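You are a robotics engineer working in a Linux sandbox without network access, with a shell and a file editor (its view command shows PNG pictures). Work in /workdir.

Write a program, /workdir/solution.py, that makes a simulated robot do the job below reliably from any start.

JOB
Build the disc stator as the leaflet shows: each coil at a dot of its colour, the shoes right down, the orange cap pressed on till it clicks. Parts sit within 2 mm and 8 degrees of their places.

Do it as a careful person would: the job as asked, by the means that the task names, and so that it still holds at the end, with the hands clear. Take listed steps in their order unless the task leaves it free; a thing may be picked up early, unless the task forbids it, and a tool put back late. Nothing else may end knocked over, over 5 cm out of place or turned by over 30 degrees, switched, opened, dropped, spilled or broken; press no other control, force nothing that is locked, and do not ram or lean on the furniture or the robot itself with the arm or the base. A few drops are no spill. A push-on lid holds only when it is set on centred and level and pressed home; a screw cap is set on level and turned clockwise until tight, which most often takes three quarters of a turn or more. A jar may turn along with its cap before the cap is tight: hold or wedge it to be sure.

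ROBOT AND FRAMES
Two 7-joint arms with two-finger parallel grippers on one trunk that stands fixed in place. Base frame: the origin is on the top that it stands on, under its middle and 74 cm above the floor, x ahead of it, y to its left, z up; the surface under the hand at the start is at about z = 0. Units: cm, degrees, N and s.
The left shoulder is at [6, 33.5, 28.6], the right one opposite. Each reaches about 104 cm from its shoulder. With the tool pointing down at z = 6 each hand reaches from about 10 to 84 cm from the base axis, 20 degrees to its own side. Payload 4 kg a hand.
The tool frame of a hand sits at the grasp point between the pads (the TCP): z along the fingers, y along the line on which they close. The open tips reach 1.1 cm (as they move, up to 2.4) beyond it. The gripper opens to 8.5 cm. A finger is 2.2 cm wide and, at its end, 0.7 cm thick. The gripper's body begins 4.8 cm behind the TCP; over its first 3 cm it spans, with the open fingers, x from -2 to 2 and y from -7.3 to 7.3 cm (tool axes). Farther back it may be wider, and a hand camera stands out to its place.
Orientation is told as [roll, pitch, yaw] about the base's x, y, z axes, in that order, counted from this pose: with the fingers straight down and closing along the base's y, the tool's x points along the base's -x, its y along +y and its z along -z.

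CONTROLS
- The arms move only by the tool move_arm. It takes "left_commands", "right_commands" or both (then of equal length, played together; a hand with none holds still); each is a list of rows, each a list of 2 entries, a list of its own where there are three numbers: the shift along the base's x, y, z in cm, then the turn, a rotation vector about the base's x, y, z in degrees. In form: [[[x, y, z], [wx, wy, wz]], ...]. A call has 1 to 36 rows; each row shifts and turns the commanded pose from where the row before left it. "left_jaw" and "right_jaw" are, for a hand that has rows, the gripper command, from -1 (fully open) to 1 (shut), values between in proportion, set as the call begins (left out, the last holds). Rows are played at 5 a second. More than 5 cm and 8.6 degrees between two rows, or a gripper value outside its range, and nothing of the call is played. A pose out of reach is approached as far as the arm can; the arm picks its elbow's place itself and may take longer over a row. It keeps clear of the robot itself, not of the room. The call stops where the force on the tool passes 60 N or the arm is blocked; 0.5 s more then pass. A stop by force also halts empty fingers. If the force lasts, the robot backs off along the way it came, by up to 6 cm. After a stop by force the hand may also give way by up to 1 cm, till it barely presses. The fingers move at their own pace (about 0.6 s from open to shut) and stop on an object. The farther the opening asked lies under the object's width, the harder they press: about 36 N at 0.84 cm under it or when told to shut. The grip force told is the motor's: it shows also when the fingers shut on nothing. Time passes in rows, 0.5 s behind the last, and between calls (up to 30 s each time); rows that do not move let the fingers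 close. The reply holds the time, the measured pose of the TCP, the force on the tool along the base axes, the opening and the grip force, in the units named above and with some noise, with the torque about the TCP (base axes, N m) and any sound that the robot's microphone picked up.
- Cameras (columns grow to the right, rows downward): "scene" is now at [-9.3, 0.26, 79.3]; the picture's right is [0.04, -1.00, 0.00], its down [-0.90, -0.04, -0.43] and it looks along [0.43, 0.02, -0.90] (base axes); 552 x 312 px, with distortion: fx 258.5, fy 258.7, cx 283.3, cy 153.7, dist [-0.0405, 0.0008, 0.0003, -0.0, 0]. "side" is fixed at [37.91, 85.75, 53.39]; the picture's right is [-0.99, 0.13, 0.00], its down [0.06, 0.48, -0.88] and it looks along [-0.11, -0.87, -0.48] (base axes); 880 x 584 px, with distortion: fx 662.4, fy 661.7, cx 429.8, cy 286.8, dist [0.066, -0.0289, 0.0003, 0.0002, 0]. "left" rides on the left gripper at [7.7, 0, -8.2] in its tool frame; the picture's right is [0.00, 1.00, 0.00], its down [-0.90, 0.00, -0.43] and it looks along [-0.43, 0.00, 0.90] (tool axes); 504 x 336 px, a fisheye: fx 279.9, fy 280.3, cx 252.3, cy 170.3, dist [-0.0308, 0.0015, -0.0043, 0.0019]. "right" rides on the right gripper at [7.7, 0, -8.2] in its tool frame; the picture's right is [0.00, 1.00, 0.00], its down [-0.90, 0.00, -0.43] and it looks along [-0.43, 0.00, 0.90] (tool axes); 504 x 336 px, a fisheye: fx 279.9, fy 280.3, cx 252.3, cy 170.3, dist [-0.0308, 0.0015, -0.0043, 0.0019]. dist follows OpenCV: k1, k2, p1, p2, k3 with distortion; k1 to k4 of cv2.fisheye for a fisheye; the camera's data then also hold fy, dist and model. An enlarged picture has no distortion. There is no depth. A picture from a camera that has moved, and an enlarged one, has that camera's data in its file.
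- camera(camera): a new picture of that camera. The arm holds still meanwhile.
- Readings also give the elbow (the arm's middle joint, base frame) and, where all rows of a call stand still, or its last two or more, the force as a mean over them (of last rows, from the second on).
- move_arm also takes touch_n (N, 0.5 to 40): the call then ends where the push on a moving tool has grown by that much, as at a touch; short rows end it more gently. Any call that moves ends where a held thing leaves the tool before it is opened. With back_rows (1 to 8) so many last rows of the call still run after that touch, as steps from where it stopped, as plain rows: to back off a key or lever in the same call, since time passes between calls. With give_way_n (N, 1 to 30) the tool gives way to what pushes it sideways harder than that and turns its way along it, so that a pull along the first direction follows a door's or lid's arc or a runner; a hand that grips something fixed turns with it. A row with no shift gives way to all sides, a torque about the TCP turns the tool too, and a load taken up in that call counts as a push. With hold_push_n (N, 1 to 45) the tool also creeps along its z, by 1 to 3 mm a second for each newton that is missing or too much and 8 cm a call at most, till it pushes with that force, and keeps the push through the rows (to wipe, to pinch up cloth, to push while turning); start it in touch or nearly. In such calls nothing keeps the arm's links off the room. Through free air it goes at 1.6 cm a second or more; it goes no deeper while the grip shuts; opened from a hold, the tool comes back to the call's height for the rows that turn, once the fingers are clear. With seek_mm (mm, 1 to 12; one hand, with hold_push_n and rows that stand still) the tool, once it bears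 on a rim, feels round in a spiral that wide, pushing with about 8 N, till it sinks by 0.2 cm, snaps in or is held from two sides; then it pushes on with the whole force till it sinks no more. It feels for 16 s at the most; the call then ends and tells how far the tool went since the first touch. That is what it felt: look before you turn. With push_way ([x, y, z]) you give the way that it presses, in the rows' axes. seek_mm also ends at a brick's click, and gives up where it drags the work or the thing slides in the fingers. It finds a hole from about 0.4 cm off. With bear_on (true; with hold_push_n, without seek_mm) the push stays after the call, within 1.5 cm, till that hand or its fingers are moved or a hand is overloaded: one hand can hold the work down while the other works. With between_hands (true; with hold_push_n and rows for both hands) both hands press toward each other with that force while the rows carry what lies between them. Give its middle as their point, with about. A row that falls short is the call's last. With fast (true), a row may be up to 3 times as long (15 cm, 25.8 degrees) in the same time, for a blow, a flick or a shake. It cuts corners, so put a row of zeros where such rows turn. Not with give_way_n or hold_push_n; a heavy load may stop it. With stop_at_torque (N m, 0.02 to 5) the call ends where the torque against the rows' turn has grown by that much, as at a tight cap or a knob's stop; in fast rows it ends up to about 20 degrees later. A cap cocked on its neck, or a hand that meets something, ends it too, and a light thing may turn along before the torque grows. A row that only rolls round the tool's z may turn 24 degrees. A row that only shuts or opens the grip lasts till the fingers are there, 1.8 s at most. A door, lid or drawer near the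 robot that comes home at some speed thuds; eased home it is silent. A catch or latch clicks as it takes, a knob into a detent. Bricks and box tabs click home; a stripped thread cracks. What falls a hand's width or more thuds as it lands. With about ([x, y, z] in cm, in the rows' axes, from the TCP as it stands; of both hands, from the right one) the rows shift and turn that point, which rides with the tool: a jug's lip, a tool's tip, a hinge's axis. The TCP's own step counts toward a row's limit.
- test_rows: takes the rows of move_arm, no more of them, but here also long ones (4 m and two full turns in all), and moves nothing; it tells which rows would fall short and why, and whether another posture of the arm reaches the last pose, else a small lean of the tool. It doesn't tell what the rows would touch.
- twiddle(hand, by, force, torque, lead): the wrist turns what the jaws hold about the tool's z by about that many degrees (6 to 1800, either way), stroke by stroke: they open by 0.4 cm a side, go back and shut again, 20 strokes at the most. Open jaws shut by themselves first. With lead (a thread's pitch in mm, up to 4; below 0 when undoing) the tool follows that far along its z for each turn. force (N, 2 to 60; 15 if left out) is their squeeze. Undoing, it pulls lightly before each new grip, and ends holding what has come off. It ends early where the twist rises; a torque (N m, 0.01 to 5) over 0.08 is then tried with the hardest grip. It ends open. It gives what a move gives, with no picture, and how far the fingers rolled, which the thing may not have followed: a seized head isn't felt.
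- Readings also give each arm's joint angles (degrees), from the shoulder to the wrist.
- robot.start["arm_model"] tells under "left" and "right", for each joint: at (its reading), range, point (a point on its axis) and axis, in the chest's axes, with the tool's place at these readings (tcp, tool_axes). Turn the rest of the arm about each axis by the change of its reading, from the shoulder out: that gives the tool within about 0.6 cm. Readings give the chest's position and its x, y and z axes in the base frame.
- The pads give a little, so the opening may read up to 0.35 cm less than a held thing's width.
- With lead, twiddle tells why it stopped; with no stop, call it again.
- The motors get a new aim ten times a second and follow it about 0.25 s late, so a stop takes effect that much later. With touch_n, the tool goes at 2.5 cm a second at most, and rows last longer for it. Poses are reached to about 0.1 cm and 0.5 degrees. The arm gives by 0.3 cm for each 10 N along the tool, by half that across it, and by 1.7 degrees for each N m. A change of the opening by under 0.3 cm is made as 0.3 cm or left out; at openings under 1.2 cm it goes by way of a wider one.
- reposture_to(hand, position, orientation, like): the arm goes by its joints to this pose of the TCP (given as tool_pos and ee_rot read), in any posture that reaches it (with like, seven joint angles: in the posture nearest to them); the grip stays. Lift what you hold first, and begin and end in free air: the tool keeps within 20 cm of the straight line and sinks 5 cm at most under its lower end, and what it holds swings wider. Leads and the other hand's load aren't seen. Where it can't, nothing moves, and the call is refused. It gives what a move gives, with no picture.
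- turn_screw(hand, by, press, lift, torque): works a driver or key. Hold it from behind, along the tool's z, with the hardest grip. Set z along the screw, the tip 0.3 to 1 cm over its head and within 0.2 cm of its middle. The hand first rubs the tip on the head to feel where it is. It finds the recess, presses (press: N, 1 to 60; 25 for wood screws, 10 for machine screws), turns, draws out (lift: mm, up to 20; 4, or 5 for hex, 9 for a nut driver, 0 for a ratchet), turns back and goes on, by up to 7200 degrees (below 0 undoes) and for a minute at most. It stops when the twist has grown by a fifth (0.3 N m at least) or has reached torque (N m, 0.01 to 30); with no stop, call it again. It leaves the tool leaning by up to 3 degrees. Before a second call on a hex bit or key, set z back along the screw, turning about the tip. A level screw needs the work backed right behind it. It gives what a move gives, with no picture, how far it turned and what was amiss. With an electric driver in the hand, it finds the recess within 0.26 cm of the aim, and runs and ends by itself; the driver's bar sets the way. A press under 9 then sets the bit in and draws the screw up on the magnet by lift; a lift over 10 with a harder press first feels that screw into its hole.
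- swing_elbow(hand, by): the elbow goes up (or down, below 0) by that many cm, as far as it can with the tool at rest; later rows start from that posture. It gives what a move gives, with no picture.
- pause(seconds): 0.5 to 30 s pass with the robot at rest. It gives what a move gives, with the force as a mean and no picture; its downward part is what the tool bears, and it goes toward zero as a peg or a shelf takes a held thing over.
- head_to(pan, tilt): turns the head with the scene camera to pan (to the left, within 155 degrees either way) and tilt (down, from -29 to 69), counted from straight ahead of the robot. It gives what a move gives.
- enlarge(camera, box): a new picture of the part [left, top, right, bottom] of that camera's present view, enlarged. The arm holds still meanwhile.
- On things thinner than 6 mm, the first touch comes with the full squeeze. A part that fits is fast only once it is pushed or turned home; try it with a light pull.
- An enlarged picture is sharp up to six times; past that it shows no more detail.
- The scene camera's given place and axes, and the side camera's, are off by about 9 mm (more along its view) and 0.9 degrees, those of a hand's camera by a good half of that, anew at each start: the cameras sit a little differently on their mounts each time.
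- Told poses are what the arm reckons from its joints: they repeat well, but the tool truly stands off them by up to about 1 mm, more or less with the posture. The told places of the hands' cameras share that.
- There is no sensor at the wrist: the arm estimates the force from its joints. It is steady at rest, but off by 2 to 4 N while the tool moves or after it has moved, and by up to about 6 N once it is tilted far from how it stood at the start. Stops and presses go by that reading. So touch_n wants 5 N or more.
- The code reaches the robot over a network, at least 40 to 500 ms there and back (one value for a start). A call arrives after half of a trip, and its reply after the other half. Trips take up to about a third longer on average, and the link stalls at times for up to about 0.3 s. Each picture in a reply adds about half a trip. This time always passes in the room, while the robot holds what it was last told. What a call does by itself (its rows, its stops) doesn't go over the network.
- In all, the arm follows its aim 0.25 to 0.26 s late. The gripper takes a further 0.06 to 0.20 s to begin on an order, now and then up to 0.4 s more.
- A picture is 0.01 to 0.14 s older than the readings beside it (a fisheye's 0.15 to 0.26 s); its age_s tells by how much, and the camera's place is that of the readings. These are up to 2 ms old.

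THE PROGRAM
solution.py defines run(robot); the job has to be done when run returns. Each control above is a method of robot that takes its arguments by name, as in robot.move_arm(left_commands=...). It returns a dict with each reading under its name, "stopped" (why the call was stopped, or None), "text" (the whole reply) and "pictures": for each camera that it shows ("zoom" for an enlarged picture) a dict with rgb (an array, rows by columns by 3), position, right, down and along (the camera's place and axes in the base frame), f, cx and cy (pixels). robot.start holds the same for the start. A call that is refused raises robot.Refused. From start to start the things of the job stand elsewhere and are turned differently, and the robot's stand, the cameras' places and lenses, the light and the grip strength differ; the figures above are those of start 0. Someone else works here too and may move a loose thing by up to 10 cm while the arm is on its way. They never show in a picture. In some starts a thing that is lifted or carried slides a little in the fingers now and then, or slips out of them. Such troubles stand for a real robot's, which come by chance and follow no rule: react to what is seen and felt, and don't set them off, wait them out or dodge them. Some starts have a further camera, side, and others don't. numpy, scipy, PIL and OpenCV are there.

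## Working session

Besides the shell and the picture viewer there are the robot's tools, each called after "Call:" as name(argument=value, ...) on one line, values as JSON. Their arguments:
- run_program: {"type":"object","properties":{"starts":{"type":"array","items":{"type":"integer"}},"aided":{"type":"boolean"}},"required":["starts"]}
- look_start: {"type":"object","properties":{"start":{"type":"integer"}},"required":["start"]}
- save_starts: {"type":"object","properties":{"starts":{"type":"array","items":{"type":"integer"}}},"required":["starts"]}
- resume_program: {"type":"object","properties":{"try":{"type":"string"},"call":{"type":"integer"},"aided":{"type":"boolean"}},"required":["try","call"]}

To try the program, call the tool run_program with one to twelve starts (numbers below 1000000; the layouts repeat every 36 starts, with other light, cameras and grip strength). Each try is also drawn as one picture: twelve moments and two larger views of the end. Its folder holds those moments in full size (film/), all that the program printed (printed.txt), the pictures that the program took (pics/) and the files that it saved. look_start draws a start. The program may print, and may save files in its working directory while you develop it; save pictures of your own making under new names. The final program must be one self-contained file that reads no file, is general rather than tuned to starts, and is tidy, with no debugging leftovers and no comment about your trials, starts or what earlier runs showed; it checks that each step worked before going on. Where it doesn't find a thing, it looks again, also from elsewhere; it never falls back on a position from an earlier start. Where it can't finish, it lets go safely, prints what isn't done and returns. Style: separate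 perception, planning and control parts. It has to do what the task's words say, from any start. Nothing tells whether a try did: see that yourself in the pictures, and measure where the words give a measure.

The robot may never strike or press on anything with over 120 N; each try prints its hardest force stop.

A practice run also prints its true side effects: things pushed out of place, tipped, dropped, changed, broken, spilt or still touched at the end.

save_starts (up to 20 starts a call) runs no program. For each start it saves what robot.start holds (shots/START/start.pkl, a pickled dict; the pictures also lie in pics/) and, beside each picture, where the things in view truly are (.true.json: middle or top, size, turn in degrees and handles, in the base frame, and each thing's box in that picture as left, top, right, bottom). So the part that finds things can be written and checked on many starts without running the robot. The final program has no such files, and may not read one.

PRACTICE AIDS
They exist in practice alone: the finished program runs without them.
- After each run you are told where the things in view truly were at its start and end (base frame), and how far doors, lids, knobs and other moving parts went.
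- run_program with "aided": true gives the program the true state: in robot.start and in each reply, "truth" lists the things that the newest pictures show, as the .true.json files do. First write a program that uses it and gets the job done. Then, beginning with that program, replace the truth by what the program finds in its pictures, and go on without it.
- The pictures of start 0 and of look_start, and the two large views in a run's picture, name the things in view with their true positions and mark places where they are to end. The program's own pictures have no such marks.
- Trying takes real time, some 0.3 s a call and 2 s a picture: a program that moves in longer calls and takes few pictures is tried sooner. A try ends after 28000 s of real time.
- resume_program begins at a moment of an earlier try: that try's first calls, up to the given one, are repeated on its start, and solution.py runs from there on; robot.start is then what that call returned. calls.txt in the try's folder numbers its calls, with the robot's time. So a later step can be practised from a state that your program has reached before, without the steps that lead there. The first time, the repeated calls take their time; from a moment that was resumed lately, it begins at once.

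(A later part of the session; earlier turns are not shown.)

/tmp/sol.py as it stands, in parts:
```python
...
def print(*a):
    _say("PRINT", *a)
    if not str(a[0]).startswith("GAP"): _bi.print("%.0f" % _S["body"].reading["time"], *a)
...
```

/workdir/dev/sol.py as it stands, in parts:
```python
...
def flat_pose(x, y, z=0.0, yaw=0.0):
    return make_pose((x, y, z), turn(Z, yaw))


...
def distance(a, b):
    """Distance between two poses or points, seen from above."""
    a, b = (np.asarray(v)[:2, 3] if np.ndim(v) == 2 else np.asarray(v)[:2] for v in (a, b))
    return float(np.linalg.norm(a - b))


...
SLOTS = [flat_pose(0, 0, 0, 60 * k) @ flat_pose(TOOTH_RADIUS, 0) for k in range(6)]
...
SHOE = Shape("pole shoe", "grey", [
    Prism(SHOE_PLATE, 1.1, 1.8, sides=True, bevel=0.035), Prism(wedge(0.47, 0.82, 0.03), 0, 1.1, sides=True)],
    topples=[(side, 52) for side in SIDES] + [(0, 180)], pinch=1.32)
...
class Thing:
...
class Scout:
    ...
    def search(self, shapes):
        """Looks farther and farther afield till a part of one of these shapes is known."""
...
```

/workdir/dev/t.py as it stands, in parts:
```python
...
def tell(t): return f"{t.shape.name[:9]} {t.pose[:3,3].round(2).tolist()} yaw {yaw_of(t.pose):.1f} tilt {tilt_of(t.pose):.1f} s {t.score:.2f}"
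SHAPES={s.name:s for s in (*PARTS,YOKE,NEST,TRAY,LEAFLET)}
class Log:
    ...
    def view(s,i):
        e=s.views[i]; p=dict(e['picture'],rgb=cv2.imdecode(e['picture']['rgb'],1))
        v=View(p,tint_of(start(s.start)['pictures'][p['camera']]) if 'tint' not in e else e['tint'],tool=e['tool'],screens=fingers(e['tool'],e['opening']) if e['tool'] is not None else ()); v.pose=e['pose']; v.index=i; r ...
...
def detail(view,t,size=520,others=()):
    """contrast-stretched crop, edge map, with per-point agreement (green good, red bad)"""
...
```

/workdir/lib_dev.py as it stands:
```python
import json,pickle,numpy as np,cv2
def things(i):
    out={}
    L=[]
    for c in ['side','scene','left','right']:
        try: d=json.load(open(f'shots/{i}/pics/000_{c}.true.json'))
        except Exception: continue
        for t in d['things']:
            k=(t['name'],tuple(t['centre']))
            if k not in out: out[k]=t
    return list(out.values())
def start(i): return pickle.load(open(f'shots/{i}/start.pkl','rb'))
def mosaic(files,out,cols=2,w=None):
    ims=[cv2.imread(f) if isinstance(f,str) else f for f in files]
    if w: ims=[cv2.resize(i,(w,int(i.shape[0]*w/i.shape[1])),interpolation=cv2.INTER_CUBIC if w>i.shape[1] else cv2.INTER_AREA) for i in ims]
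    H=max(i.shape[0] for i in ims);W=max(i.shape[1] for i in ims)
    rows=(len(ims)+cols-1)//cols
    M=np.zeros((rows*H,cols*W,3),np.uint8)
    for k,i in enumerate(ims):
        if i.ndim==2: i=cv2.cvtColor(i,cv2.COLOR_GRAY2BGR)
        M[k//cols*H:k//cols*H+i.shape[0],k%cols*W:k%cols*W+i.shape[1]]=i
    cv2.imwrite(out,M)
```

```bash
cd /workdir && ls -l --time-style=full-iso runs/013_start1 runs/013_start2 | cut -c30-; tail -1 runs/013_start1/log.txt; tail -1 runs/013_start2/log.txt; grep -v '   #' runs/013_start2/log.txt | cut -c1-200 | sed -n 1,60p
```

```text
6553 1970-01-01 00:00:00.000000000 +0000 calls.txt
4096 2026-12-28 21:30:27.481405193 +0000 film
9796 1970-01-01 00:00:00.000000000 +0000 film.png
3663 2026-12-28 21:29:47.305403273 +0000 log.pkl
7156 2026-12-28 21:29:45.289640318 +0000 log.txt
0480 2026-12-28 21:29:36.434111992 +0000 pics
 567 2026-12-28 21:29:45.289640318 +0000 printed.txt
0354 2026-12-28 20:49:50.818971974 +0000 solution.py
3441 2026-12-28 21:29:18.581401899 +0000 states.txt



569 1970-01-01 00:00:00.000000000 +0000 calls.txt
096 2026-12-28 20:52:27.517296197 +0000 film
112 1970-01-01 00:00:00.000000000 +0000 film.png
481 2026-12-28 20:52:20.089504844 +0000 log.pkl
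731 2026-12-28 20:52:19.925295834 +0000 log.txt
096 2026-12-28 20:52:19.535059298 +0000 pics
569 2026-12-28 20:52:19.925295834 +0000 printed.txt
354 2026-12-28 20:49:52.156128517 +0000 solution.py
898 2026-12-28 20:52:13.101295507 +0000 states.txt
1569.6 2392 END calls 790 real 2394 cpu 323
 115.9  146 END calls 31 real 147 cpu 65
  23.0  104 known nest [22.16, 19.0, 0.0] yaw -179.6 tilt 0.0 s 1.00
  23.0  104 known yoke [22.16, 19.0, 0.0] yaw -179.6 tilt 0.0 s 1.00
  23.0  104 known leaflet [52.48, 25.17, 13.32] yaw 4.4 tilt 57.2 s 0.77
  23.0  104 known tray [20.0, 47.16, 0.0] yaw 0.7 tilt 0.0 s 0.56
  23.0  104 known lock cap [49.93, -3.79, 0.0] yaw 0.0 tilt 0.0 s 0.90
  23.0  104 known connectio [10.82, -18.91, 0.0] yaw -0.0 tilt 0.0 s 0.90
  23.0  104 known red coil [8.99, 6.54, 0.0] yaw -110.0 tilt 0.0 s 0.86
  23.0  104 known pole shoe [17.57, 41.51, 0.02] yaw 2.7 tilt 0.0 s 0.85
  23.0  104 known yellow co [17.43, 1.53, 0.0] yaw -63.2 tilt 0.0 s 0.85
  23.0  104 known red coil [34.41, -11.61, 0.0] yaw -142.0 tilt 0.0 s 0.84
  23.0  104 known yellow co [24.32, -11.01, 0.0] yaw 42.0 tilt 0.0 s 0.84
  23.0  104 known pole shoe [23.67, 41.47, 0.01] yaw 2.1 tilt 0.0 s 0.84
  23.0  104 known blue coil [35.65, 3.13, 0.0] yaw 79.3 tilt 0.0 s 0.82
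  23.0  104 known pole shoe [23.68, 47.16, 0.01] yaw 1.7 tilt 0.0 s 0.82
  23.0  104 known blue coil [17.5, -7.36, 0.0] yaw 15.3 tilt 0.0 s 0.80
  23.0  104 known insulatin [33.11, 35.85, 0.0] yaw 47.2 tilt 0.0 s 0.79
  23.0  104 known pole shoe [33.31, 56.3, 0.0] yaw -137.1 tilt 0.0 s 0.75
  23.0  104 HANDLE insulatin [33.11, 35.85, 0.0] yaw 47.2 tilt 0.0 s 0.79 after call 17
  23.0  105 plan ('right', 'SHIFT', [28.0, 6.0, 0.0], 'lean 7', 'w 2.98 cost 72')
  98.2  125 calibrated [-0.46, -0.49, 0.44] [0.01, 0.62, -0.07] [24.18, 17.02, 0.0] yaw 30.21 miss 0.43
  98.2  125 dots ('blue', 'red', 'yellow', 'blue', 'red', 'yellow')
 103.6  130 inspected 19 insulatin [34.93, 33.53, 0.0] yaw 47.1 tilt 0.0 s 0.98 [(0.98, 0)]
 103.6  132 plan ('right', 'SHIFT', [22.0, 6.0, 0.0], 'lean 7', 'w 2.98 cost 70')
 110.2  139 PRINT Trying again: the insulating disc does not lie as it seemed to.
 110.2  139 HANDLE insulatin [34.93, 33.53, 0.0] yaw 47.1 tilt 0.0 s 0.98 after call 29
 110.2  141 plan ('right', 'SHIFT', [22.0, 6.0, 0.0], 'lean 7', 'w 2.98 cost 70')
 115.9  146 Traceback (most recent call last):
  File "solution.py", line 2155, in run
    try: _restore(robot, _STATE).carry_out() if "_STATE" in globals() else _run(robot)
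                                                                           ~~~~^^^^^^^
  File "solution.py", line 2065, in run
    Job(robot).carry_out()
    ~~~~~~~~~~~~~~~~~~~~^^
  File "solution.py", line 1882, in carry_out
    self.complete(shapes)
    ~~~~~~~~~~~~~^^^^^^^^
  File "solution.py", line 1914, in complete
    self.advance(wanted)
    ~~~~~~~~~~~~^^^^^^^^
  File "solution.py", line 1933, in advance
    self.handle(self.planner.choose(bench.known(wanted)))
    ~~~~~~~~~~~^^^^^^^^^^^^^^^^^^^^^^^^^^^^^^^^^^^^^^^^^^
  File "solution.py", line 2082, in new
    r = old(*a, **k)
  File "solution.py", line 1968, in handle
    plan, grasp = self.approach(thing)
                  ~~~~~~~~~~~~~^^^^^^^
  File "solution.py", line 1943, in approach
    view, options = scout.inspect(thing, plan and plan.grasp, [plan.hand] if plan else HANDS)
                    ~~~~~~~~~~~~~^^^^^^^^^^^^^^^^^^^^^^^^^^^^^^^^^^^^^^^^^^^^^^^^^^^^^^^^^^^^
  File "solution.py", line 2082, in new
    r = old(*a, **k)
  File "solution.py", line 1733, in inspect
    bench.lost += [thing] * (thing.score > 0.5)
                  ~~~~~~~~^~~~~~~~~~~~~~~~~~~~~
TypeError: can't multiply sequence by non-int of type 'numpy.bool'

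 115.9  146 END calls 31 real 147 cpu 65
```

```bash
cd /workdir && grep -v '   #' runs/013_start1/log.txt | grep -v 'fit measure_yoke\|refit\|known' | cut -c1-170 | awk '$1<780' 
```

```text
  21.6  101 HANDLE insulatin [35.68, 34.07, 0.0] yaw 47.1 tilt 0.0 s 0.78 after call 17
  21.6  102 plan ('right', 'SHIFT', [34.0, 4.0, 0.0], 'lean 7', 'w 2.98 cost 62')
  95.1  122 calibrated [-0.48, -0.08, 0.35] [-0.14, -0.28, -0.16] [24.25, 16.95, 0.0] yaw 29.77 miss 0.48
  95.1  122 dots ('blue', 'red', 'yellow', 'blue', 'red', 'yellow')
  98.9  126 inspected 19 insulatin [35.08, 33.48, 0.0] yaw 46.6 tilt 0.0 s 0.98 [(0.98, 0)]
  98.9  127 plan ('right', 'SHIFT', [28.0, 6.0, 0.0], 'lean 7', 'w 2.98 cost 69')
 103.4  131 confirmed insulatin [35.09, 33.47, 0.0] yaw 46.6 tilt 0.0 s 0.96
 117.1  148 HANDLE insulatin [28.0, 6.0, 0.0] yaw 80.0 tilt 0.0 s 1.00 after call 37
 117.1  148 plan ('right', 'seat', [24.2, 16.9, 1.4], 'lean 0', 'w 2.98 cost 0')
 122.0  153 inspected 25 insulatin [28.1, 5.97, 0.0] yaw 20.1 tilt 0.0 s 0.62 [(0.62, 2)]
 122.0  153 plan ('right', 'seat', [24.2, 16.9, 1.4], 'lean 0', 'w 2.98 cost 0')
 127.9  158 confirmed insulatin [27.95, 5.99, 0.76] yaw 20.3 tilt 0.0 s 0.69
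 127.9  158 plan ('right', 'seat', [24.2, 16.9, 1.4], 'lean 0', 'w 2.98 cost 0')
 137.2  166 confirmed insulatin [27.95, 5.95, 1.34] yaw 20.8 tilt 10.6 s 0.95
 137.2  167 plan ('right', 'SHIFT', [28.0, 6.0, 0.0], 'lean 7', 'w 2.98 cost 58')
 145.8  174 confirmed insulatin [27.91, 5.97, 0.55] yaw 20.7 tilt 0.0 s 0.53
 145.8  174 plan ('right', 'seat', [24.2, 16.9, 1.4], 'lean 0', 'w 2.98 cost 0')
 147.7  176 confirmed insulatin [27.94, 5.98, 0.83] yaw 20.4 tilt 0.0 s 0.68
 163.6  201 PRINT GAP insulating disc -0.18 entry 3.9
 165.9  207 PRINT GAP seated 0.86 [ 0.03 -0.01  0.07] [ 0.3  0.1 -0.1]
 165.9  208 HANDLE red coil [38.85, -2.54, 0.0] yaw 104.4 tilt 0.0 s 0.87 after call 59
 165.9  208 plan ('right', 'seat', [24.2, 12.8, 1.8], 'lean 0', 'w 3.24 cost 3')
 168.8  211 inspected 48 red coil [38.8, -2.2, 0.0] yaw 104.4 tilt 0.0 s 0.92 [(0.92, 0)]
 168.8  211 plan ('right', 'seat', [24.2, 12.8, 1.8], 'lean 0', 'w 3.24 cost 3')
 171.2  213 confirmed red coil [38.83, -2.2, 0.0] yaw 104.0 tilt 0.0 s 0.89
 189.2  247 PRINT GAP red coil -0.05 entry 2.2
 191.6  253 PRINT GAP seated 0.92 [ 0.02 -0.02  0.05] [-0.3 -0.3  0.9]
 191.6  253 HANDLE blue coil [16.72, 3.6, 0.0] yaw -142.8 tilt 0.0 s 0.86 after call 74
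 191.6  254 plan ('right', 'seat', [20.7, 14.9, 1.7], 'lean 0', 'w 3.24 cost 7')
 195.0  258 inspected 64 blue coil [16.89, 3.75, 0.0] yaw -142.8 tilt 0.0 s 0.88 [(0.88, 0)]
 195.0  258 plan ('right', 'seat', [20.7, 14.9, 1.7], 'lean 0', 'w 3.24 cost 6')
 197.4  260 confirmed blue coil [16.88, 3.76, 0.0] yaw -143.2 tilt 0.0 s 0.88
 211.9  293 PRINT GAP blue coil -0.01 entry 2.2
 214.9  306 PRINT GAP seated 0.93 [ 0.01 -0.01  0.08] [ 0.2 -0.3  0.5]
 214.9  307 HANDLE yellow co [30.53, -7.92, 0.0] yaw -121.5 tilt 0.0 s 0.88 after call 89
 214.9  307 plan ('right', 'seat', [27.9, 14.9, 1.8], 'lean 0', 'w 3.24 cost 8')
 220.5  312 inspected 81 yellow co [30.53, -7.6, 0.0] yaw -121.6 tilt 0.0 s 0.95 [(0.95, 1)]
 220.5  312 plan ('right', 'seat', [27.9, 14.9, 1.8], 'lean 0', 'w 3.24 cost 8')
 222.8  314 confirmed yellow co [30.54, -7.59, 0.0] yaw -121.9 tilt 0.0 s 0.93
 238.8  346 PRINT GAP yellow coil -0.04 entry 2.2
 241.1  357 PRINT GAP seated 0.93 [0.04 0.02 0.05] [ 0.  -0.3 -0.2]
 241.1  357 HANDLE blue coil [22.94, -17.13, 0.0] yaw 7.7 tilt 0.0 s 0.83 after call 104
 241.1  357 plan ('left', 'seat', [27.8, 19.1, 1.7], 'lean 0', 'w 3.24 cost 29')
 264.6  378 calibrated [0.99, 0.15, -0.27] [0.16, -0.1, -0.36] [24.2, 17.16, 0.0] yaw 29.63 miss 0.42
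 268.7  383 inspected 105 blue coil [23.12, -16.71, 0.0] yaw 8.1 tilt 0.0 s 0.95 [(0.95, 0)]
 268.7  383 plan ('left', 'seat', [27.8, 19.1, 1.7], 'lean 0', 'w 3.24 cost 29')
 270.9  385 confirmed blue coil [23.17, -16.72, 0.0] yaw 9.0 tilt 0.0 s 0.90
 286.7  415 PRINT GAP blue coil -0.06 entry 2.2
 289.5  425 PRINT GAP seated 0.93 [ 0.02 -0.02  0.04] [ 0.8 -0.  -0.7]
 289.5  426 HANDLE yellow co [11.89, -11.68, 0.0] yaw 116.0 tilt 0.0 s 0.88 after call 128
 289.5  426 plan ('left', 'SHIFT', [30.0, -8.0, 0.0], 'lean 0', 'w 3.24 cost 7')
 294.6  432 inspected 121 yellow co [12.14, -11.35, 0.0] yaw 115.6 tilt 0.0 s 0.98 [(0.98, 0)]
 294.6  432 plan ('left', 'SHIFT', [30.0, -8.0, 0.0], 'lean 0', 'w 3.24 cost 8')
 297.8  435 confirmed yellow co [12.14, -11.35, 0.0] yaw 115.5 tilt 0.0 s 0.94
 312.1  450 HANDLE yellow co [30.0, -8.0, 0.0] yaw 140.0 tilt 0.0 s 1.00 after call 140
 312.1  450 plan ('right', 'seat', [20.5, 19.3, 1.8], 'lean 0', 'w 3.24 cost 8')
 325.4  459 inspected 127 yellow co [29.95, -8.29, 0.0] yaw 140.4 tilt 0.0 s 0.93 [(0.93, 1)]
 325.4  459 plan ('right', 'seat', [20.5, 19.3, 1.8], 'lean 0', 'w 3.24 cost 8')
 329.0  463 confirmed yellow co [29.9, -8.22, 0.0] yaw 140.4 tilt 0.0 s 0.93
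 344.5  499 PRINT GAP yellow coil 0.04 entry 2.2
 347.5  511 PRINT GAP seated 0.95 [ 0.04 -0.03  0.07] [ 0.3 -0.7  0.1]
 347.5  511 HANDLE red coil [10.06, -1.26, 0.0] yaw 158.7 tilt 0.0 s 0.40 after call 156
 347.5  512 plan ('right', 'SHIFT', [30.0, -8.0, 0.0], 'lean 35', 'w 4.17 cost 45')
 354.1  518 inspected 143 red coil [10.26, -1.1, 0.0] yaw 150.4 tilt 0.0 s 0.91 [(0.91, 0)]
 354.1  518 plan ('right', 'SHIFT', [30.0, -8.0, 0.0], 'lean 35', 'w 4.17 cost 46')
 363.1  526 confirmed red coil [10.27, -1.08, 0.0] yaw 150.0 tilt 0.0 s 0.92
 380.2  546 HANDLE red coil [30.0, -8.0, 0.0] yaw 160.0 tilt 0.0 s 1.00 after call 168
 380.2  546 plan ('right', 'seat', [24.1, 21.2, 1.7], 'lean 0', 'w 3.24 cost 9')
 384.6  550 inspected 149 red coil [30.16, -8.01, 0.0] yaw 159.9 tilt 0.0 s 0.91 [(0.91, 1)]
 384.6  550 plan ('right', 'seat', [24.1, 21.2, 1.7], 'lean 0', 'w 3.24 cost 9')
 388.0  553 confirmed red coil [30.14, -7.99, 0.0] yaw 160.3 tilt 0.0 s 0.90
 404.9  593 PRINT GAP red coil -0.05 entry 2.2
 407.2  605 PRINT GAP seated 0.92 [0.05 0.01 0.05] [ 0.5 -0.6 -0.1]
 411.4  613 scan [22.0, 44.0, 1.0] ['pole shoe [25.91, 50.22, -0.0] yaw 2.0 tilt 0.0 s 0.85', 'pole shoe [25.87, 44.49, -0.0] yaw -1.0 tilt 0.0 s 0.82', 'pole shoe [25.82
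 411.4  614 HANDLE pole shoe [25.91, 50.22, -0.0] yaw 2.0 tilt 0.0 s 0.85 after call 185
 411.4  614 plan None
 418.7  622 inspected 176 pole shoe [25.76, 50.0, 0.4] yaw 0.4 tilt 0.0 s 0.87 [(0.87, 0), (0.82, 44), (0.56, 177), (0.62, 52)]
 418.7  622 plan ('right', 'SHIFT', [36.0, 2.0, 0.0], 'lean 28', 'w 2.66 cost 42')
 423.6  628 confirmed pole shoe [25.65, 49.94, 0.4] yaw -0.0 tilt 0.0 s 0.84
 441.2  644 HANDLE pole shoe [36.0, 2.0, 0.0] yaw 20.0 tilt 0.0 s 1.00 after call 197
 441.2  644 plan ('right', 'seat', [27.7, 14.9, 2.8], 'lean 0', 'w 2.66 cost 1')
 443.1  648 inspected 190 pole shoe [36.03, 2.0, 0.0] yaw 21.6 tilt 0.0 s 0.83 [(0.83, 0), (0.55, 179), (0.46, 45), (0.43, 51)]
 443.1  648 plan ('right', 'seat', [27.7, 14.9, 2.8], 'lean 0', 'w 2.66 cost 1')
 446.2  651 confirmed pole shoe [36.04, 1.98, 0.0] yaw 20.8 tilt 0.0 s 0.78
 460.2  672 PRINT GAP pole shoe 0.91 entry 1.1
 461.9  681 PRINT GAP second 0.91
 467.4  691 PRINT GAP pole shoe 0.88 entry 1.1
 469.0  699 PRINT GAP second 0.88
 474.9  732 PRINT GAP after seek -0.26
 477.7  737 PRINT GAP seated 0.85 [ 0.05 -0.11 -0.05] [-0.5  0.5  0.4]
 477.7  738 HANDLE pole shoe [25.72, 44.38, 0.4] yaw -1.2 tilt 0.0 s 0.82 after call 219
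 477.7  739 plan ('right', 'SHIFT', [34.0, 2.0, 0.0], 'lean 21', 'w 2.66 cost 34')
 481.7  744 inspected 216 pole shoe [25.75, 44.35, 0.4] yaw -0.9 tilt 0.0 s 0.89 [(0.89, 0), (0.76, 45), (0.65, 0), (0.53, 178)]
 481.7  745 plan ('right', 'SHIFT', [34.0, 2.0, 0.0], 'lean 21', 'w 2.66 cost 34')
 487.1  750 confirmed pole shoe [25.66, 44.46, 0.4] yaw -1.1 tilt 0.0 s 0.90
 503.9  767 HANDLE pole shoe [34.0, 2.0, 0.0] yaw 40.0 tilt 0.0 s 1.00 after call 231
 503.9  767 plan ('right', 'seat', [27.8, 19.1, 2.8], 'lean 0', 'w 2.66 cost 2')
 510.2  774 inspected 231 pole shoe [33.94, 2.03, 0.0] yaw 40.0 tilt 0.0 s 0.84 [(0.84, 0), (0.59, 179), (0.46, 47), (0.45, 53)]
 510.2  774 plan ('right', 'seat', [27.8, 19.1, 2.8], 'lean 0', 'w 2.66 cost 2')
 513.4  778 confirmed pole shoe [33.93, 2.16, 0.0] yaw 39.6 tilt 0.0 s 0.75
 519.7  783 PRINT Trying again: the pole shoe slipped out of the fingers.
 522.4  789 scan [34.0, 2.0, 3.0] ['pole shoe [25.7, 38.76, 0.4] yaw -0.9 tilt 0.0 s 0.81', 'pole shoe [19.65, 38.84, 0.02] yaw -1.0 tilt 0.0 s 0.74', 'pole shoe [11.91, 
 522.4  789 HANDLE pole shoe [25.7, 38.76, 0.4] yaw -0.9 tilt 0.0 s 0.81 after call 241
 522.4  790 plan ('right', 'SHIFT', [30.0, -8.0, 0.0], 'lean 7', 'w 2.66 cost 29')
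 531.6  798 inspected 252 pole shoe [25.71, 38.91, 0.4] yaw -0.9 tilt 0.0 s 0.88 [(0.88, 0), (0.79, 46), (0.53, 179), (0.58, 0)]
 531.6  799 plan ('right', 'SHIFT', [30.0, -8.0, 0.0], 'lean 14', 'w 2.66 cost 30')
 536.7  803 confirmed pole shoe [25.66, 39.0, 0.83] yaw 0.0 tilt 0.0 s 0.83
 544.2  809 PRINT Trying again: the fingers did not shut on the pole shoe.
 544.2  809 HANDLE pole shoe [19.56, 38.99, 0.4] yaw -0.4 tilt 0.0 s 0.74 after call 249
 544.2  809 plan ('right', 'SHIFT', [30.0, -8.0, 0.0], 'lean 14', 'w 3.48 cost 41')
 547.0  815 inspected 264 pole shoe [19.71, 38.89, 0.4] yaw -1.0 tilt 0.0 s 0.88 [(0.88, 0), (0.58, 179), (0.5, 49), (0.49, 43)]
 547.0  816 plan ('right', 'SHIFT', [30.0, -8.0, 0.0], 'lean 14', 'w 3.48 cost 41')
 555.7  823 confirmed pole shoe [19.71, 38.96, 0.4] yaw -2.6 tilt 0.0 s 0.73
 573.1  840 HANDLE pole shoe [30.0, -8.0, 0.0] yaw 20.0 tilt 0.0 s 1.00 after call 261
 573.1  840 plan ('right', 'seat', [24.1, 12.9, 2.8], 'lean 0', 'w 2.66 cost 10')
 578.2  845 inspected 278 pole shoe [30.33, -8.17, 0.0] yaw 22.7 tilt 0.0 s 0.83 [(0.83, 0), (0.52, 178), (0.45, 52), (0.45, 49)]
 578.2  845 plan ('right', 'seat', [24.1, 12.9, 2.8], 'lean 0', 'w 2.66 cost 10')
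 581.4  848 confirmed pole shoe [30.25, -8.29, 0.0] yaw 22.7 tilt 0.0 s 0.84
 598.6  873 PRINT GAP pole shoe -0.07 entry 1.1
 600.9  878 PRINT GAP seated 0.76 [-0.01 -0.05  0.03] [-1.1  0.4  0.5]
 600.9  878 HANDLE pole shoe [11.91, 54.2, 0.0] yaw 22.0 tilt 0.0 s 0.73 after call 276
 600.9  879 plan ('left', 'SHIFT', [30.0, -8.0, 0.0], 'lean 21', 'w 2.66 cost 27')
 612.3  888 inspected 301 pole shoe [12.24, 53.74, 0.0] yaw 13.6 tilt 0.0 s 0.86 [(0.86, 0), (0.54, 178), (0.48, 53), (0.46, 47)]
 612.3  889 plan ('left', 'SHIFT', [30.0, -8.0, 0.0], 'lean 21', 'w 2.66 cost 26')
 617.9  894 confirmed pole shoe [12.17, 53.76, 0.0] yaw 18.5 tilt 0.0 s 0.71
 636.6  910 HANDLE pole shoe [30.0, -8.0, 0.0] yaw -140.0 tilt 0.0 s 1.00 after call 289
 636.6  910 plan ('right', 'seat', [20.5, 15.0, 2.8], 'lean 0', 'w 2.66 cost 8')
 650.8  922 inspected 314 pole shoe [30.15, -8.15, 0.0] yaw -140.3 tilt 0.0 s 0.88 [(0.88, 0), (0.6, 179), (0.45, 51), (0.41, 53)]
 650.8  922 plan ('right', 'seat', [20.5, 15.0, 2.8], 'lean 0', 'w 2.66 cost 8')
 654.0  926 confirmed pole shoe [30.1, -8.23, 0.0] yaw -141.5 tilt 0.0 s 0.80
 668.2  945 PRINT GAP pole shoe 0.95 entry 1.1
 669.8  953 PRINT GAP second 0.92
 675.2  965 PRINT GAP pole shoe 0.87 entry 1.1
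 676.8  974 PRINT GAP second 0.86
 683.3 1005 PRINT GAP after seek -0.2
 685.6 1011 PRINT GAP seated 0.85 [-0.06  0.09 -0.04] [0.6 0.2 0.6]
 685.6 1011 HANDLE pole shoe [19.74, 44.54, 0.4] yaw 0.3 tilt 0.0 s 0.73 after call 312
 685.6 1011 plan ('right', 'SHIFT', [30.0, -8.0, 0.0], 'lean 21', 'w 3.29 cost 49')
 689.3 1017 inspected 339 pole shoe [19.73, 44.41, 0.4] yaw -0.8 tilt 0.0 s 0.87 [(0.87, 0), (0.53, 177), (0.55, 44), (0.53, 47)]
 689.3 1018 plan ('right', 'SHIFT', [30.0, -8.0, 0.0], 'lean 21', 'w 3.29 cost 47')
 693.7 1022 confirmed pole shoe [19.64, 44.44, 0.4] yaw -0.4 tilt 0.0 s 0.88
 711.4 1041 HANDLE pole shoe [30.0, -8.0, 0.0] yaw 20.0 tilt 0.0 s 1.00 after call 324
 711.4 1041 plan ('right', 'seat', [27.8, 19.0, 2.7], 'lean 0', 'w 2.66 cost 7')
 717.7 1048 inspected 352 pole shoe [30.02, -7.96, 0.0] yaw 20.1 tilt 0.0 s 0.86 [(0.86, 0), (0.61, 179), (0.48, 46), (0.48, 51)]
 717.7 1048 plan ('right', 'seat', [27.8, 19.0, 2.7], 'lean 0', 'w 2.66 cost 7')
 720.6 1051 confirmed pole shoe [30.05, -7.87, 0.0] yaw 21.2 tilt 0.0 s 0.81
 736.3 1080 PRINT GAP pole shoe -0.04 entry 1.1
 739.0 1088 PRINT GAP seated 0.81 [ 0.04  0.05 -0.03] [0.7 0.7 0.2]
 739.0 1088 HANDLE pole shoe [34.79, 1.16, 0.37] yaw 80.5 tilt 52.4 s 0.57 after call 339
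 739.0 1089 plan ('right', 'SHIFT', [36.0, 2.0, 0.0], 'lean 0', 'w 3.71 cost 32')
 742.3 1094 inspected 375 pole shoe [34.78, 1.25, 0.37] yaw 79.8 tilt 53.4 s 0.63 [(0.63, 53), (0.34, 55), (0.32, 178), (0.32, 52)]
 742.3 1095 plan ('right', 'SHIFT', [34.0, 0.0, 0.0], 'lean 0', 'w 3.71 cost 28')
 746.7 1099 confirmed pole shoe [34.79, 1.24, 0.28] yaw 80.1 tilt 50.4 s 0.60
 763.2 1116 HANDLE pole shoe [34.0, 0.0, 0.0] yaw 140.0 tilt 0.0 s 1.00 after call 351
 763.2 1116 plan ('right', 'seat', [20.6, 19.2, 2.8], 'lean 0', 'w 2.66 cost 0')
 766.0 1121 inspected 385 pole shoe [34.0, -0.06, 0.0] yaw 140.0 tilt 0.0 s 0.79 [(0.79, 0), (0.59, 179), (0.42, 49), (0.42, 53)]
 766.0 1121 plan ('right', 'seat', [20.6, 19.2, 2.8], 'lean 0', 'w 2.66 cost 0')
 770.0 1126 confirmed pole shoe [33.94, -0.04, 0.0] yaw 139.5 tilt 0.0 s 0.79
```

```bash
cd /workdir && awk '$1>455 && $1<478' runs/013_start1/log.txt | cut -c1-400; echo; awk '$1>531 && $1<545' runs/013_start1/log.txt | cut -c1-200; echo; awk '$1>21 && $1<96' runs/013_start1/log.txt | grep '#' | cut -c1-260; awk '$1>98 ' runs/013_start2/log.txt | grep '#' | cut -c1-200
```

```text
 455.4  660   #205 move_arm r 8  [27.68, 14.98, 8.97] F [0.0, 1.0, 1.0] o 2.73 q3 3 q7 -4 
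 455.4  661 refit 201 pole shoe [27.66, 14.82, 5.26] yaw -31.0 tilt 1.6 s 0.68 slid [-0.08, 0.06, 0.02] [0.2, -1.5, 0.4]
 455.4  661 fit measure_yoke [201] yoke [24.12, 17.04, 0.08] yaw 29.4 tilt 0.1 s 0.90 moved [0.0, -0.02, 0.13] [0.1, 0.1, 0.2]
 456.9  663   #207 move_arm r 2  [27.74, 14.88, 8.3] F [-1.0, -0.0, -1.0] o 2.73 q3 3 q7 -4 
 456.9  664 refit 204 pole shoe [27.79, 14.81, 4.5] yaw -31.4 tilt 0.7 s 0.76 slid [0.02, 0.02, 0.08] [0.1, -0.4, 0.5]
 456.9  664 fit measure_yoke [204] yoke [24.14, 17.05, 0.06] yaw 29.5 tilt 0.1 s 0.88 moved [0.02, 0.01, -0.02] [0.0, 0.1, 0.0]
 460.2  672   #209 move_arm r 17 {'touch_n': 7.0} [27.7, 15.04, 7.57] F [-0.0, 1.0, -0.0] o 2.73 q3 3 q7 -4  || stopped in row 11 (right hand): TOUCH got
 460.2  672 PRINT GAP pole shoe 0.91 entry 1.1
 461.9  681   #210 move_arm r 11 {'touch_n': 7.0} [27.71, 15.05, 7.57] F [-1.0, 1.0, 0.0] o 2.73 q3 2 q7 -4  || stopped in row 5 (right hand): TOUCH got
 461.9  681 PRINT GAP second 0.91
 463.0  684   #211 move_arm r 2  [27.69, 14.99, 8.25] F [-1.0, 0.0, -2.0] o 2.73 q3 2 q7 -4 
 464.1  685   #212 move_arm r 2  [27.62, 14.97, 8.31] F [-0.0, 1.0, -1.0] o 2.73 q3 3 q7 -4 
 464.1  686 refit 207 pole shoe [27.7, 14.91, 4.47] yaw -30.8 tilt 0.4 s 0.73 slid [-0.02, -0.03, 0.04] [-0.0, -0.4, 0.4]
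 464.1  687 fit measure_yoke [207] yoke [24.14, 17.07, 0.05] yaw 29.5 tilt 0.1 s 0.90 moved [0.01, 0.02, -0.02] [0.0, 0.1, -0.0]
 467.4  691   #214 move_arm r 17 {'touch_n': 7.0} [27.72, 15.04, 7.57] F [-1.0, 0.0, 2.0] o 2.73 q3 2 q7 -4  || stopped in row 11 (right hand): TOUCH got
 467.4  691 PRINT GAP pole shoe 0.88 entry 1.1
 469.0  699   #215 move_arm r 10 {'touch_n': 7.0} [27.72, 15.05, 7.57] F [-1.0, -0.0, 2.0] o 2.73 q3 2 q7 -4  || stopped in row 5 (right hand): TOUCH got
 469.0  699 PRINT GAP second 0.88
 474.9  732   #216 move_arm r 3 {'hold_push_n': 10, 'seek_mm': 2} [27.65, 14.76, 6.43] F [-2.0, 0.0, 2.0] o 2.73 q3 2 q7 -4  || the right tool went since the first touch: [-0.05, -0.29, -1.12] ; stopped in row 3 (right hand): it sank and bears again, or is held from two sides; the commanded pose is now the measured one
 474.9  732 PRINT GAP after seek -0.26
 476.4  735   #217 move_arm r 1 {'right_jaw': 0.23} [27.65, 14.76, 6.43] F [-2.0, 0.0, 1.0] o 3.33 q3 2 q7 -4 
 477.7  736   #218 move_arm r 3  [27.69, 14.79, 10.97] F [-0.0, 1.0, -1.0] o 3.33 q3 2 q7 -4 
 477.7  737 fit measure_yoke [210] yoke [24.14, 17.05, -0.02] yaw 29.4 tilt 0.1 s 0.91 moved [-0.0, -0.02, -0.06] [0.0, 0.1, -0.0]
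 477.7  737 PRINT GAP seated 0.85 [ 0.05 -0.11 -0.05] [-0.5  0.5  0.4]
 477.7  738 HANDLE pole shoe [25.72, 44.38, 0.4] yaw -1.2 tilt 0.0 s 0.82 after call 219
 477.7  739 plan ('right', 'SHIFT', [34.0, 2.0, 0.0], 'lean 21', 'w 2.66 cost 34')

 531.6  795   #242 move_arm r 19  [25.07, 33.0, 9.93] F [-2.0, 0.0, 1.0] o 8.49 q3 -8 q7 6 
 531.6  798 inspected 252 pole shoe [25.71, 38.91, 0.4] yaw -0.9 tilt 0.0 s 0.88 [(0.88, 0), (0.79, 46), (0.53, 179), (0.58, 0)]
 531.6  799 plan ('right', 'SHIFT', [30.0, -8.0, 0.0], 'lean 14', 'w 2.66 cost 30')
 536.7  801   #244 move_arm r 3 {'right_jaw': 0.04} [25.68, 37.71, 8.09] F [-0.0, 2.0, -1.0] o 4.11 q3 -10 q7 14 
 536.7  803 confirmed pole shoe [25.66, 39.0, 0.83] yaw 0.0 tilt 0.0 s 0.83
 540.5  805   #246 move_arm r 9 {'touch_n': 7.0} [25.63, 38.84, 4.8] F [-1.0, -0.0, 0.0] o 4.11 q3 -10 q7 15 
 541.7  807   #247 move_arm r 1 {'right_jaw': 0.73} [25.65, 38.85, 4.94] F [0.0, 0.0, 1.0] o 1.11 q3 -10 q7 15 
 543.0  808   #248 move_arm r 1 {'right_jaw': 0.04} [25.63, 38.77, 4.77] F [-2.0, 1.0, -2.0] o 4.11 q3 -10 q7 15 
 544.2  809   #249 move_arm r 3  [25.59, 37.83, 8.72] F [-1.0, 2.0, 0.0] o 4.11 q3 -10 q7 15 
 544.2  809 PRINT Trying again: the fingers did not shut on the pole shoe.
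 544.2  809 HANDLE pole shoe [19.56, 38.99, 0.4] yaw -0.4 tilt 0.0 s 0.74 after call 249
 544.2  809 plan ('right', 'SHIFT', [30.0, -8.0, 0.0], 'lean 14', 'w 3.48 cost 41')

  21.6   16   #7 head_to r 0 {'pan': 17.68, 'tilt': 55.0} [3.42, -62.91, 40.99] F [-1.0, 1.0, -0.0] o 8.52 q3 5 q7 129 
  83.8  110   #18 move_arm r 27  [30.39, 17.59, 17.05] F [-0.0, 0.0, 1.0] o 8.52 q3 -44 q7 103 
  86.9  113   #20 move_arm r 9  [22.46, 14.19, 10.62] F [-1.0, 0.0, 0.0] o 8.52 q3 -28 q7 43 
  91.0  117   #22 move_arm r 14  [23.18, 12.59, 16.44] F [-1.0, 1.0, 1.0] o 8.52 q3 11 q7 -56 
  95.1  120   #24 move_arm r 14  [24.0, 22.79, 9.42] F [-2.0, 0.0, -1.0] o 8.52 q3 31 q7 -141 
  98.2  124   #24 move_arm r 14  [23.78, 22.37, 9.59] F [0.0, -0.0, 0.0] o 8.52 q3 30 q7 -141 
 103.6  129   #26 move_arm r 19  [32.17, 28.89, 15.17] F [-0.0, -1.0, -1.0] o 8.52 q3 -2 q7 -10 
 110.2  137   #28 move_arm r 19 {'right_jaw': -0.03} [34.24, 33.26, 6.84] F [-0.0, -2.0, -0.0] o 4.36 q3 -26 q7 118 
 115.9  145   #30 move_arm r 11  [37.85, 28.4, 15.19] F [-1.0, 0.0, 0.0] o 4.36 q3 -23 q7 56 
```

```bash
cd /workdir && cat dev/t.py dev/ed.py dev/p1.py dev/resume.sh
```

```text
# offline helpers: from t import *
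import sys,glob,pickle,time,json,os
sys.path.insert(0,'/workdir'); sys.path.insert(0,'/workdir/dev')
open('/workdir/dev/sol.py','w').write(''.join(open(f).read() for f in sorted(glob.glob('/workdir/src/s*.py'))))
from sol import *
import sol
from lib_dev import things,start,mosaic
np.set_printoptions(precision=2,suppress=True,linewidth=160)
def overlay(view,things,others=(),crop=None,size=400):
    """BGR picture with the things' visible edge points."""
    im=np.clip(view.rgb,0,255).astype('u1')[...,::-1].copy(); x0=y0=0
    if crop is not None:
        c=view.project(things[0].middle if crop is True else np.array(crop[0])); h=int(view.scale(things[0].middle if crop is True else np.array(crop[0]))*(things[0].shape.radius*1.5 if crop is True else crop[1]))+4
        x0,y0=int(c[0])-h,int(c[1])-h
        im=cv2.warpAffine(im,np.float32([[1,0,-x0],[0,1,-y0]]),(2*h,2*h))
    sc=size/im.shape[1]; im=cv2.resize(im,None,fx=sc,fy=sc,interpolation=cv2.INTER_CUBIC)
    for t in things:
        seen,w,px,n=outline_in(view,t,[o for o in others if o is not t])
        for u,k in zip(px,w):
            u=(u-(x0,y0)+.5)*sc-.5
            cv2.circle(im,(int(u[0]*16),int(u[1]*16)),14,(255,0,255) if k>.9 else (255,255,0),-1,cv2.LINE_AA,4)
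    return im
def label(im,s): cv2.putText(im,s,(3,14),0,.45,(0,0,0),3,cv2.LINE_AA); cv2.putText(im,s,(3,14),0,.45,(255,255,255),1,cv2.LINE_AA); return im
def tell(t): return f"{t.shape.name[:9]} {t.pose[:3,3].round(2).tolist()} yaw {yaw_of(t.pose):.1f} tilt {tilt_of(t.pose):.1f} s {t.score:.2f}"
SHAPES={s.name:s for s in (*PARTS,YOKE,NEST,TRAY,LEAFLET)}
class Log:
    def __init__(s,run):
        s.dir=run if os.path.isdir(str(run)) else sorted(glob.glob(f'/workdir/runs/{run}*'))[-1]
        s.start=int(s.dir.split('start')[-1].split('_')[0])%36
        s.ev=pickle.load(open(s.dir+'/log.pkl','rb'))
        s.views={i:e for i,(k,e) in enumerate(s.ev) if k=='view'}; s.fits=[e for k,e in s.ev if k=='fit']
    def view(s,i):
        e=s.views[i]; p=dict(e['picture'],rgb=cv2.imdecode(e['picture']['rgb'],1))
        v=View(p,tint_of(start(s.start)['pictures'][p['camera']]) if 'tint' not in e else e['tint'],tool=e['tool'],screens=fingers(e['tool'],e['opening']) if e['tool'] is not None else ()); v.pose=e['pose']; v.index=i; return v
    def built(s,i):
        e=s.views[i]; y=dict(e['things'])['yoke']; return [Thing(SHAPES[n],y@p) for n,p in e['built']]
    def show(s,i,size=400,crop=None):
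        T={}
        for f in s.fits:
            if f['views'][-1]==i and (f['name'] not in T or f['score']>T[f['name']].score or f['by']!='confirm'): T[f['name']]=Thing(SHAPES[f['name']],f['pose'],f['score'])
        T=list(T.values())
        return label(overlay(s.view(i),T,T+(s.built(i) if s.views[i]['built'] else []),size=size,crop=crop if T else None),f"{i} {s.views[i]['by'][-2]} "+' '.join('%.2f'%t.score for t in T))
def detail(view,t,size=520,others=()):
    """contrast-stretched crop, edge map, with per-point agreement (green good, red bad)"""
    c=view.project(t.middle); h=int(view.scale(t.middle)*t.shape.radius*1.15)+4; x0,y0=int(c[0])-h,int(c[1])-h
    W=lambda a:cv2.resize(cv2.warpAffine(a,np.float32([[1,0,-x0],[0,1,-y0]]),(2*h,2*h)),(size,size),interpolation=cv2.INTER_CUBIC)
    im=W(view.rgb)[...,::-1]; lo,hi=np.percentile(im[size//5:-size//5,size//5:-size//5],[1,90]); im=np.clip((im-lo)/(hi-lo)*170+40,0,255).astype('u1').copy()
    e=cv2.cvtColor(np.clip(W(np.linalg.norm(view.edges,axis=2))*255,0,255).astype('u1'),cv2.COLOR_GRAY2BGR)
    seen,w,px,n=outline_in(view,t,others); a=(sample(view.edges,px)*doubled(n)).sum(1)
    for u,k in zip(px,a):
        u=(u-(x0,y0)+.5)*size/2/h-.5
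        for o in (im,e): cv2.circle(o,(int(u[0]*16),int(u[1]*16)),24,(0,255,0) if k>.5 else (0,200,255) if k>.25 else (0,0,255),-1,cv2.LINE_AA,4)
    return [im,e]
def sub(p,a,b,n=1):
    import glob; p=glob.glob('/workdir/src/'+p+'*')[0] if '/' not in p else p
    s=open(p).read(); assert a in s,(p,a[:60]); open(p,'w').write(s.replace(a,b) if n==0 else s.replace(a,b,n))
def between(p,a,b,new):
    import glob; p=glob.glob('/workdir/src/'+p+'*')[0] if '/' not in p else p
    s=open(p).read(); i=s.index(a); j=s.index(b,i+1) if b else len(s); open(p,'w').write(s[:i]+new+s[j:])
# offline planner check on truth layouts
import sys; sys.path.insert(0,'/workdir/dev')
from t import *
def world(i):
    st=start(i); job=Job(type('R',(),dict(start=st))); b=job.bench
    n,lf,tr=pickle.load(open(f'/tmp/fix{i}.pkl','rb')); T=things(i)
    d=[t for t in T if 'disc' in t['name']][0]; v=View(st['pictures']['scene'],tint_of(st['pictures']['scene']))
    D=matches(v,DISC,np.array(d['centre']),5)[0]; sh=(np.array(d['centre'])-D.middle)*(1,1,0)
    b.nest=Thing(NEST,Thing(NEST,shifted(n,sh)).levelled([0])); b.yoke=Thing(YOKE,b.nest.pose@flat_pose(0,0,0,17)); b.leaflet=Thing(LEAFLET,shifted(lf,sh))
    P=[t for t in T if t['centre'][2]==1.3 and 'shoe' in t['name'] and t['yaw']%45==0]
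    # tray: snap to pockets
    R=turn(Z,P[0]['yaw']); C=np.array([t['centre'] for t in P])*(1,1,0); cands=[C[0]-R@(x,y,0) for x in(-2.55,3.45) for y in(-5.5,0,5.5)]
    ok=[c for c in cands if (np.abs((C-c)@R)[:,:2]<(4,6)).all()]
    b.tray=Thing(TRAY,make_pose(min(ok,key=lambda c:distance(c,shifted(tr,sh))),R)); b.dots=COIL_COLOURS*2
    for t in T:
        if t['name'] in SHAPES and SHAPES[t['name']] in PARTS:
            s=SHAPES[t['name']]; Rr=turn(Z,t['yaw'])@turn(Y,t['tilt']); b.loose.append(Thing(s,s.lying(Rr,*t['centre'][:2],t['foot_top_z'][0] if not t['tilt'] else 0)))
    return job
if __name__=='__main__':
  for i in map(int,sys.argv[1:]):
    job=world(i); b=job.bench; out=[]; t0=time.time(); job.mover.hand='left'
    for shapes in STEPS:
        while b.known(shapes):
            th=job.planner.choose(b.known(shapes)); p=job.planner.plan(th)
            if p is None: out.append(f'!!{th.shape.name[:4]}{th.middle[:2].round(0)}'); b.loose.remove(th); continue
            b.loose.remove(th); b.vacated.append(th.middle); job.mover.hand=p.hand
            if p.seats: b.built.append(Thing(th.shape,inverse(b.yoke.pose)@p.goal)); out.append(p.hand[0])
            else: b.loose.append(Thing(th.shape,p.goal)); out.append(f'<{p.hand[0]} {th.shape.name[:4]} {th.middle[0]:.0f},{th.middle[1]:.0f} l{180-tilt_of(p.grasp):.0f} c{p.cost:.0f}>')
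            if len(out)>30: break
    print(i,b.yoke.pose[:2,3].round(0),''.join(out),'%.0fs'%(time.time()-t0),flush=True)
#!/bin/bash
# resume.sh RUNPREFIX CALL [extra hook files]: builds solution.py that restores the state saved after that call
cd /workdir; d=$(ls -d runs/$1* | tail -1); c=$2; shift; shift
echo "_STATE = $(grep "'calls': $c," $d/states.txt | tail -1)" > dev/_state.py
./build.sh dev hook.py _state.py "$@"; echo $d $c $(wc -c < dev/_state.py)
```

```bash
cd /workdir && cat > dev/bias.py <<'EOF'
# insertion bias in the tool frame, from logs
import sys,re; sys.path.insert(0,'/workdir/dev')
from t import *
for run in sys.argv[1:]:
    L=Log(run); lines=open(L.dir+'/log.txt').read().split('\n')
    last=None
    for n,l in enumerate(lines):
        m=re.match(r'.* refit (\d+) (.{9}) \[(.*?)\] yaw (\S+)',l)
        if m: last=(int(m[1]),m[2],np.array(eval(m[3])),float(m[4]))
        m=re.match(r'.* measure_yoke \[(\d+)\] yoke \[(.*?)\] yaw (\S+)',l)
        if m and last and int(m[1])==last[0]: yoke=flat_pose(*eval(m[2]),float(m[3])); k=n
        if 'GAP seated' in l and 'shoe' in last[1] or 'GAP seated' in l and 'coil' in last[1]:
            tool=L.views[last[0]]['tool']; seats=[yoke@s for s in SLOTS]; seat=min(seats,key=lambda s:distance(s,last[2]))
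            want=tool[:3,3]+seat[:3,3]-last[2]
            calls=[x for x in lines[k:n] if '#' in x and ('touch_n' in x or 'seek' in x)]
            P=[np.array(eval(re.search(r'\} (\[.*?\]) F',x)[1])) for x in calls]
            so=np.array([float(v) for v in re.search(r'\[(.*?)\]',l)[1].split()])
            print(last[1],'first',((P[0]-want)@tool[:3,:3])[:2],'final',((P[-1]-want)@tool[:3,:3])[:2],'seated',((seat[:3,:3]@so)@tool[:3,:3]),'seek' if 'seek' in calls[-1] else '',len(calls))
EOF
python dev/bias.py 013_start1
```

```text
blue coil first [-0.01  0.01] final [-0.01  0.01] seated [ 0.01 -0.01 -0.08]  1
blue coil first [-0.03 -0.05] final [-0.03 -0.05] seated [ 0.02 -0.02 -0.04]  1
pole shoe first [0.21 0.06] final [-0.12  0.12] seated [-0.11  0.05  0.05] seek 3
pole shoe first [-0.11 -0.02] final [-0.11 -0.02] seated [-0.05 -0.01 -0.03]  1
pole shoe first [ 0.04 -0.04] final [-0.13 -0.  ] seated [-0.09  0.06  0.04] seek 3
pole shoe first [-0.17 -0.09] final [-0.17 -0.09] seated [-0.05 -0.04  0.03]  1
pole shoe first [-0.03  0.06] final [-0.03  0.06] seated [-0.05  0.03  0.04]  1
pole shoe first [-0.18 -0.01] final [-0.18 -0.01] seated [ 0.04 -0.02 -0.17]  1
```

```bash
cd /workdir && cat > /tmp/a.py <<'EOF'
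import sys; sys.path.insert(0,'/workdir/dev')
from t import *
L=Log('013_start1')
ids=[i for i in L.views if 252<=i<=263]; print([(i,L.views[i]['by'][-1]) for i in ids])
for f in L.fits:
    if f['views'][-1] in ids: print(f['by'],f['views'],tell(Thing(SHAPES[f['name']],f['start'])),'->',tell(Thing(SHAPES[f['name']],f['pose'],f['score'])))
T=Thing(SHOE,flat_pose(25.69,38.95,.4,0)); W=Thing(SHOE,flat_pose(25.66,39.0,.83,0))
ims=[]
for i in ids: ims+=[detail(L.view(i),T,380)[0],detail(L.view(i),W,380)[0]]
mosaic(ims[:4],'/tmp/m.png',4,380)
EOF
python /tmp/a.py
```

```text
[(252, 'hand_view'), (255, 'hand_view')]
matches [252] pole shoe [25.71, 38.91, 0.41] yaw -0.9 tilt 0.1 s 1.00 -> pole shoe [25.71, 38.91, 0.41] yaw -0.9 tilt 0.1 s 0.88
matches [252] pole shoe [19.56, 38.99, 0.45] yaw -0.4 tilt 0.4 s 1.00 -> pole shoe [19.56, 38.99, 0.45] yaw -0.4 tilt 0.4 s 0.71
best_of [252, 255] pole shoe [25.71, 38.91, 0.41] yaw -0.9 tilt 0.1 s 1.00 -> pole shoe [25.65, 39.11, 0.84] yaw 0.0 tilt 7.0 s 0.87
best_of [252, 255] pole shoe [24.72, 38.91, 1.88] yaw -0.4 tilt 46.2 s 1.00 -> pole shoe [24.97, 38.91, 1.18] yaw -1.9 tilt 33.2 s 0.78
best_of [252, 255] pole shoe [25.71, 38.89, 3.38] yaw -0.8 tilt 179.5 s 1.00 -> pole shoe [25.75, 38.78, 3.68] yaw 0.2 tilt 172.8 s 0.56
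best_of [252, 255] pole shoe [25.66, 38.79, 1.61] yaw -1.1 tilt 0.1 s 1.00 -> pole shoe [25.65, 39.12, 0.85] yaw 0.0 tilt 7.2 s 0.87
best_of [252, 255] pole shoe [24.53, 39.63, 0.78] yaw -25.5 tilt 51.8 s 1.00 -> pole shoe [24.64, 39.44, 1.09] yaw -14.1 tilt 42.1 s 0.42
best_of [252, 255] pole shoe [25.14, 37.93, 2.19] yaw 159.2 tilt 51.5 s 1.00 -> pole shoe [24.95, 38.07, 1.65] yaw 154.5 tilt 50.5 s 0.49
best_of [252, 255] pole shoe [25.04, 40.04, 2.18] yaw -159.9 tilt 50.6 s 1.00 -> pole shoe [25.01, 39.93, 1.73] yaw -163.0 tilt 45.9 s 0.48
best_of [252, 255] pole shoe [24.63, 39.09, 2.17] yaw 104.6 tilt 48.2 s 1.00 -> pole shoe [24.68, 39.03, 1.88] yaw 108.4 tilt 44.6 s 0.42
```

```bash
cd /workdir && sed -i 's/((P\[0\]-want)@/((P[0]-want)*(1,1,0)@/; s/((P\[-1\]-want)@/((P[-1]-want)*(1,1,0)@/; s/(.{9}) \\\[/(.{8,9}) \\[/; s/or .GAP seated. in l and .coil. in last\[1\]/or "GAP seated" in l and " co" in last[1]/' dev/bias.py && python dev/bias.py 013_start1 012_start0 011_start0
```

```text
red coil first [-0.03 -0.01] final [-0.03 -0.01] seated [ 0.02 -0.02 -0.05]  1
blue coil first [0.01 0.02] final [0.01 0.02] seated [ 0.01 -0.01 -0.08]  1
yellow co first [-0.01  0.01] final [-0.01  0.01] seated [ 0.02  0.04 -0.05]  1
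blue coil first [-0.03 -0.03] final [-0.03 -0.03] seated [ 0.02 -0.02 -0.04]  1
yellow co first [0.03 0.  ] final [0.03 0.  ] seated [ 0.03 -0.04 -0.07]  1
red coil first [ 0.02 -0.03] final [ 0.02 -0.03] seated [-0.01 -0.05 -0.05]  1
pole shoe first [0.06 0.02] final [-0.22  0.09] seated [-0.11  0.05  0.05] seek 3
pole shoe first [-0.17 -0.02] final [-0.17 -0.02] seated [-0.05 -0.01 -0.03]  1
pole shoe first [-0.09 -0.02] final [-0.22  0.01] seated [-0.09  0.06  0.04] seek 3
pole shoe first [-0.17 -0.07] final [-0.17 -0.07] seated [-0.05 -0.04  0.03]  1
pole shoe first [-0.08  0.04] final [-0.08  0.04] seated [-0.05  0.03  0.04]  1
pole shoe first [-0.16 -0.01] final [-0.16 -0.01] seated [ 0.04 -0.02 -0.17]  1Traceback (most recent call last):
  File "/workdir/dev/bias.py", line 17, in <module>
    so=np.array([float(v) for v in re.search(r'\[(.*?)\]',l)[1].split()])
                 ~~~~~^^^
ValueError: could not convert string to float: '0.02,'
```

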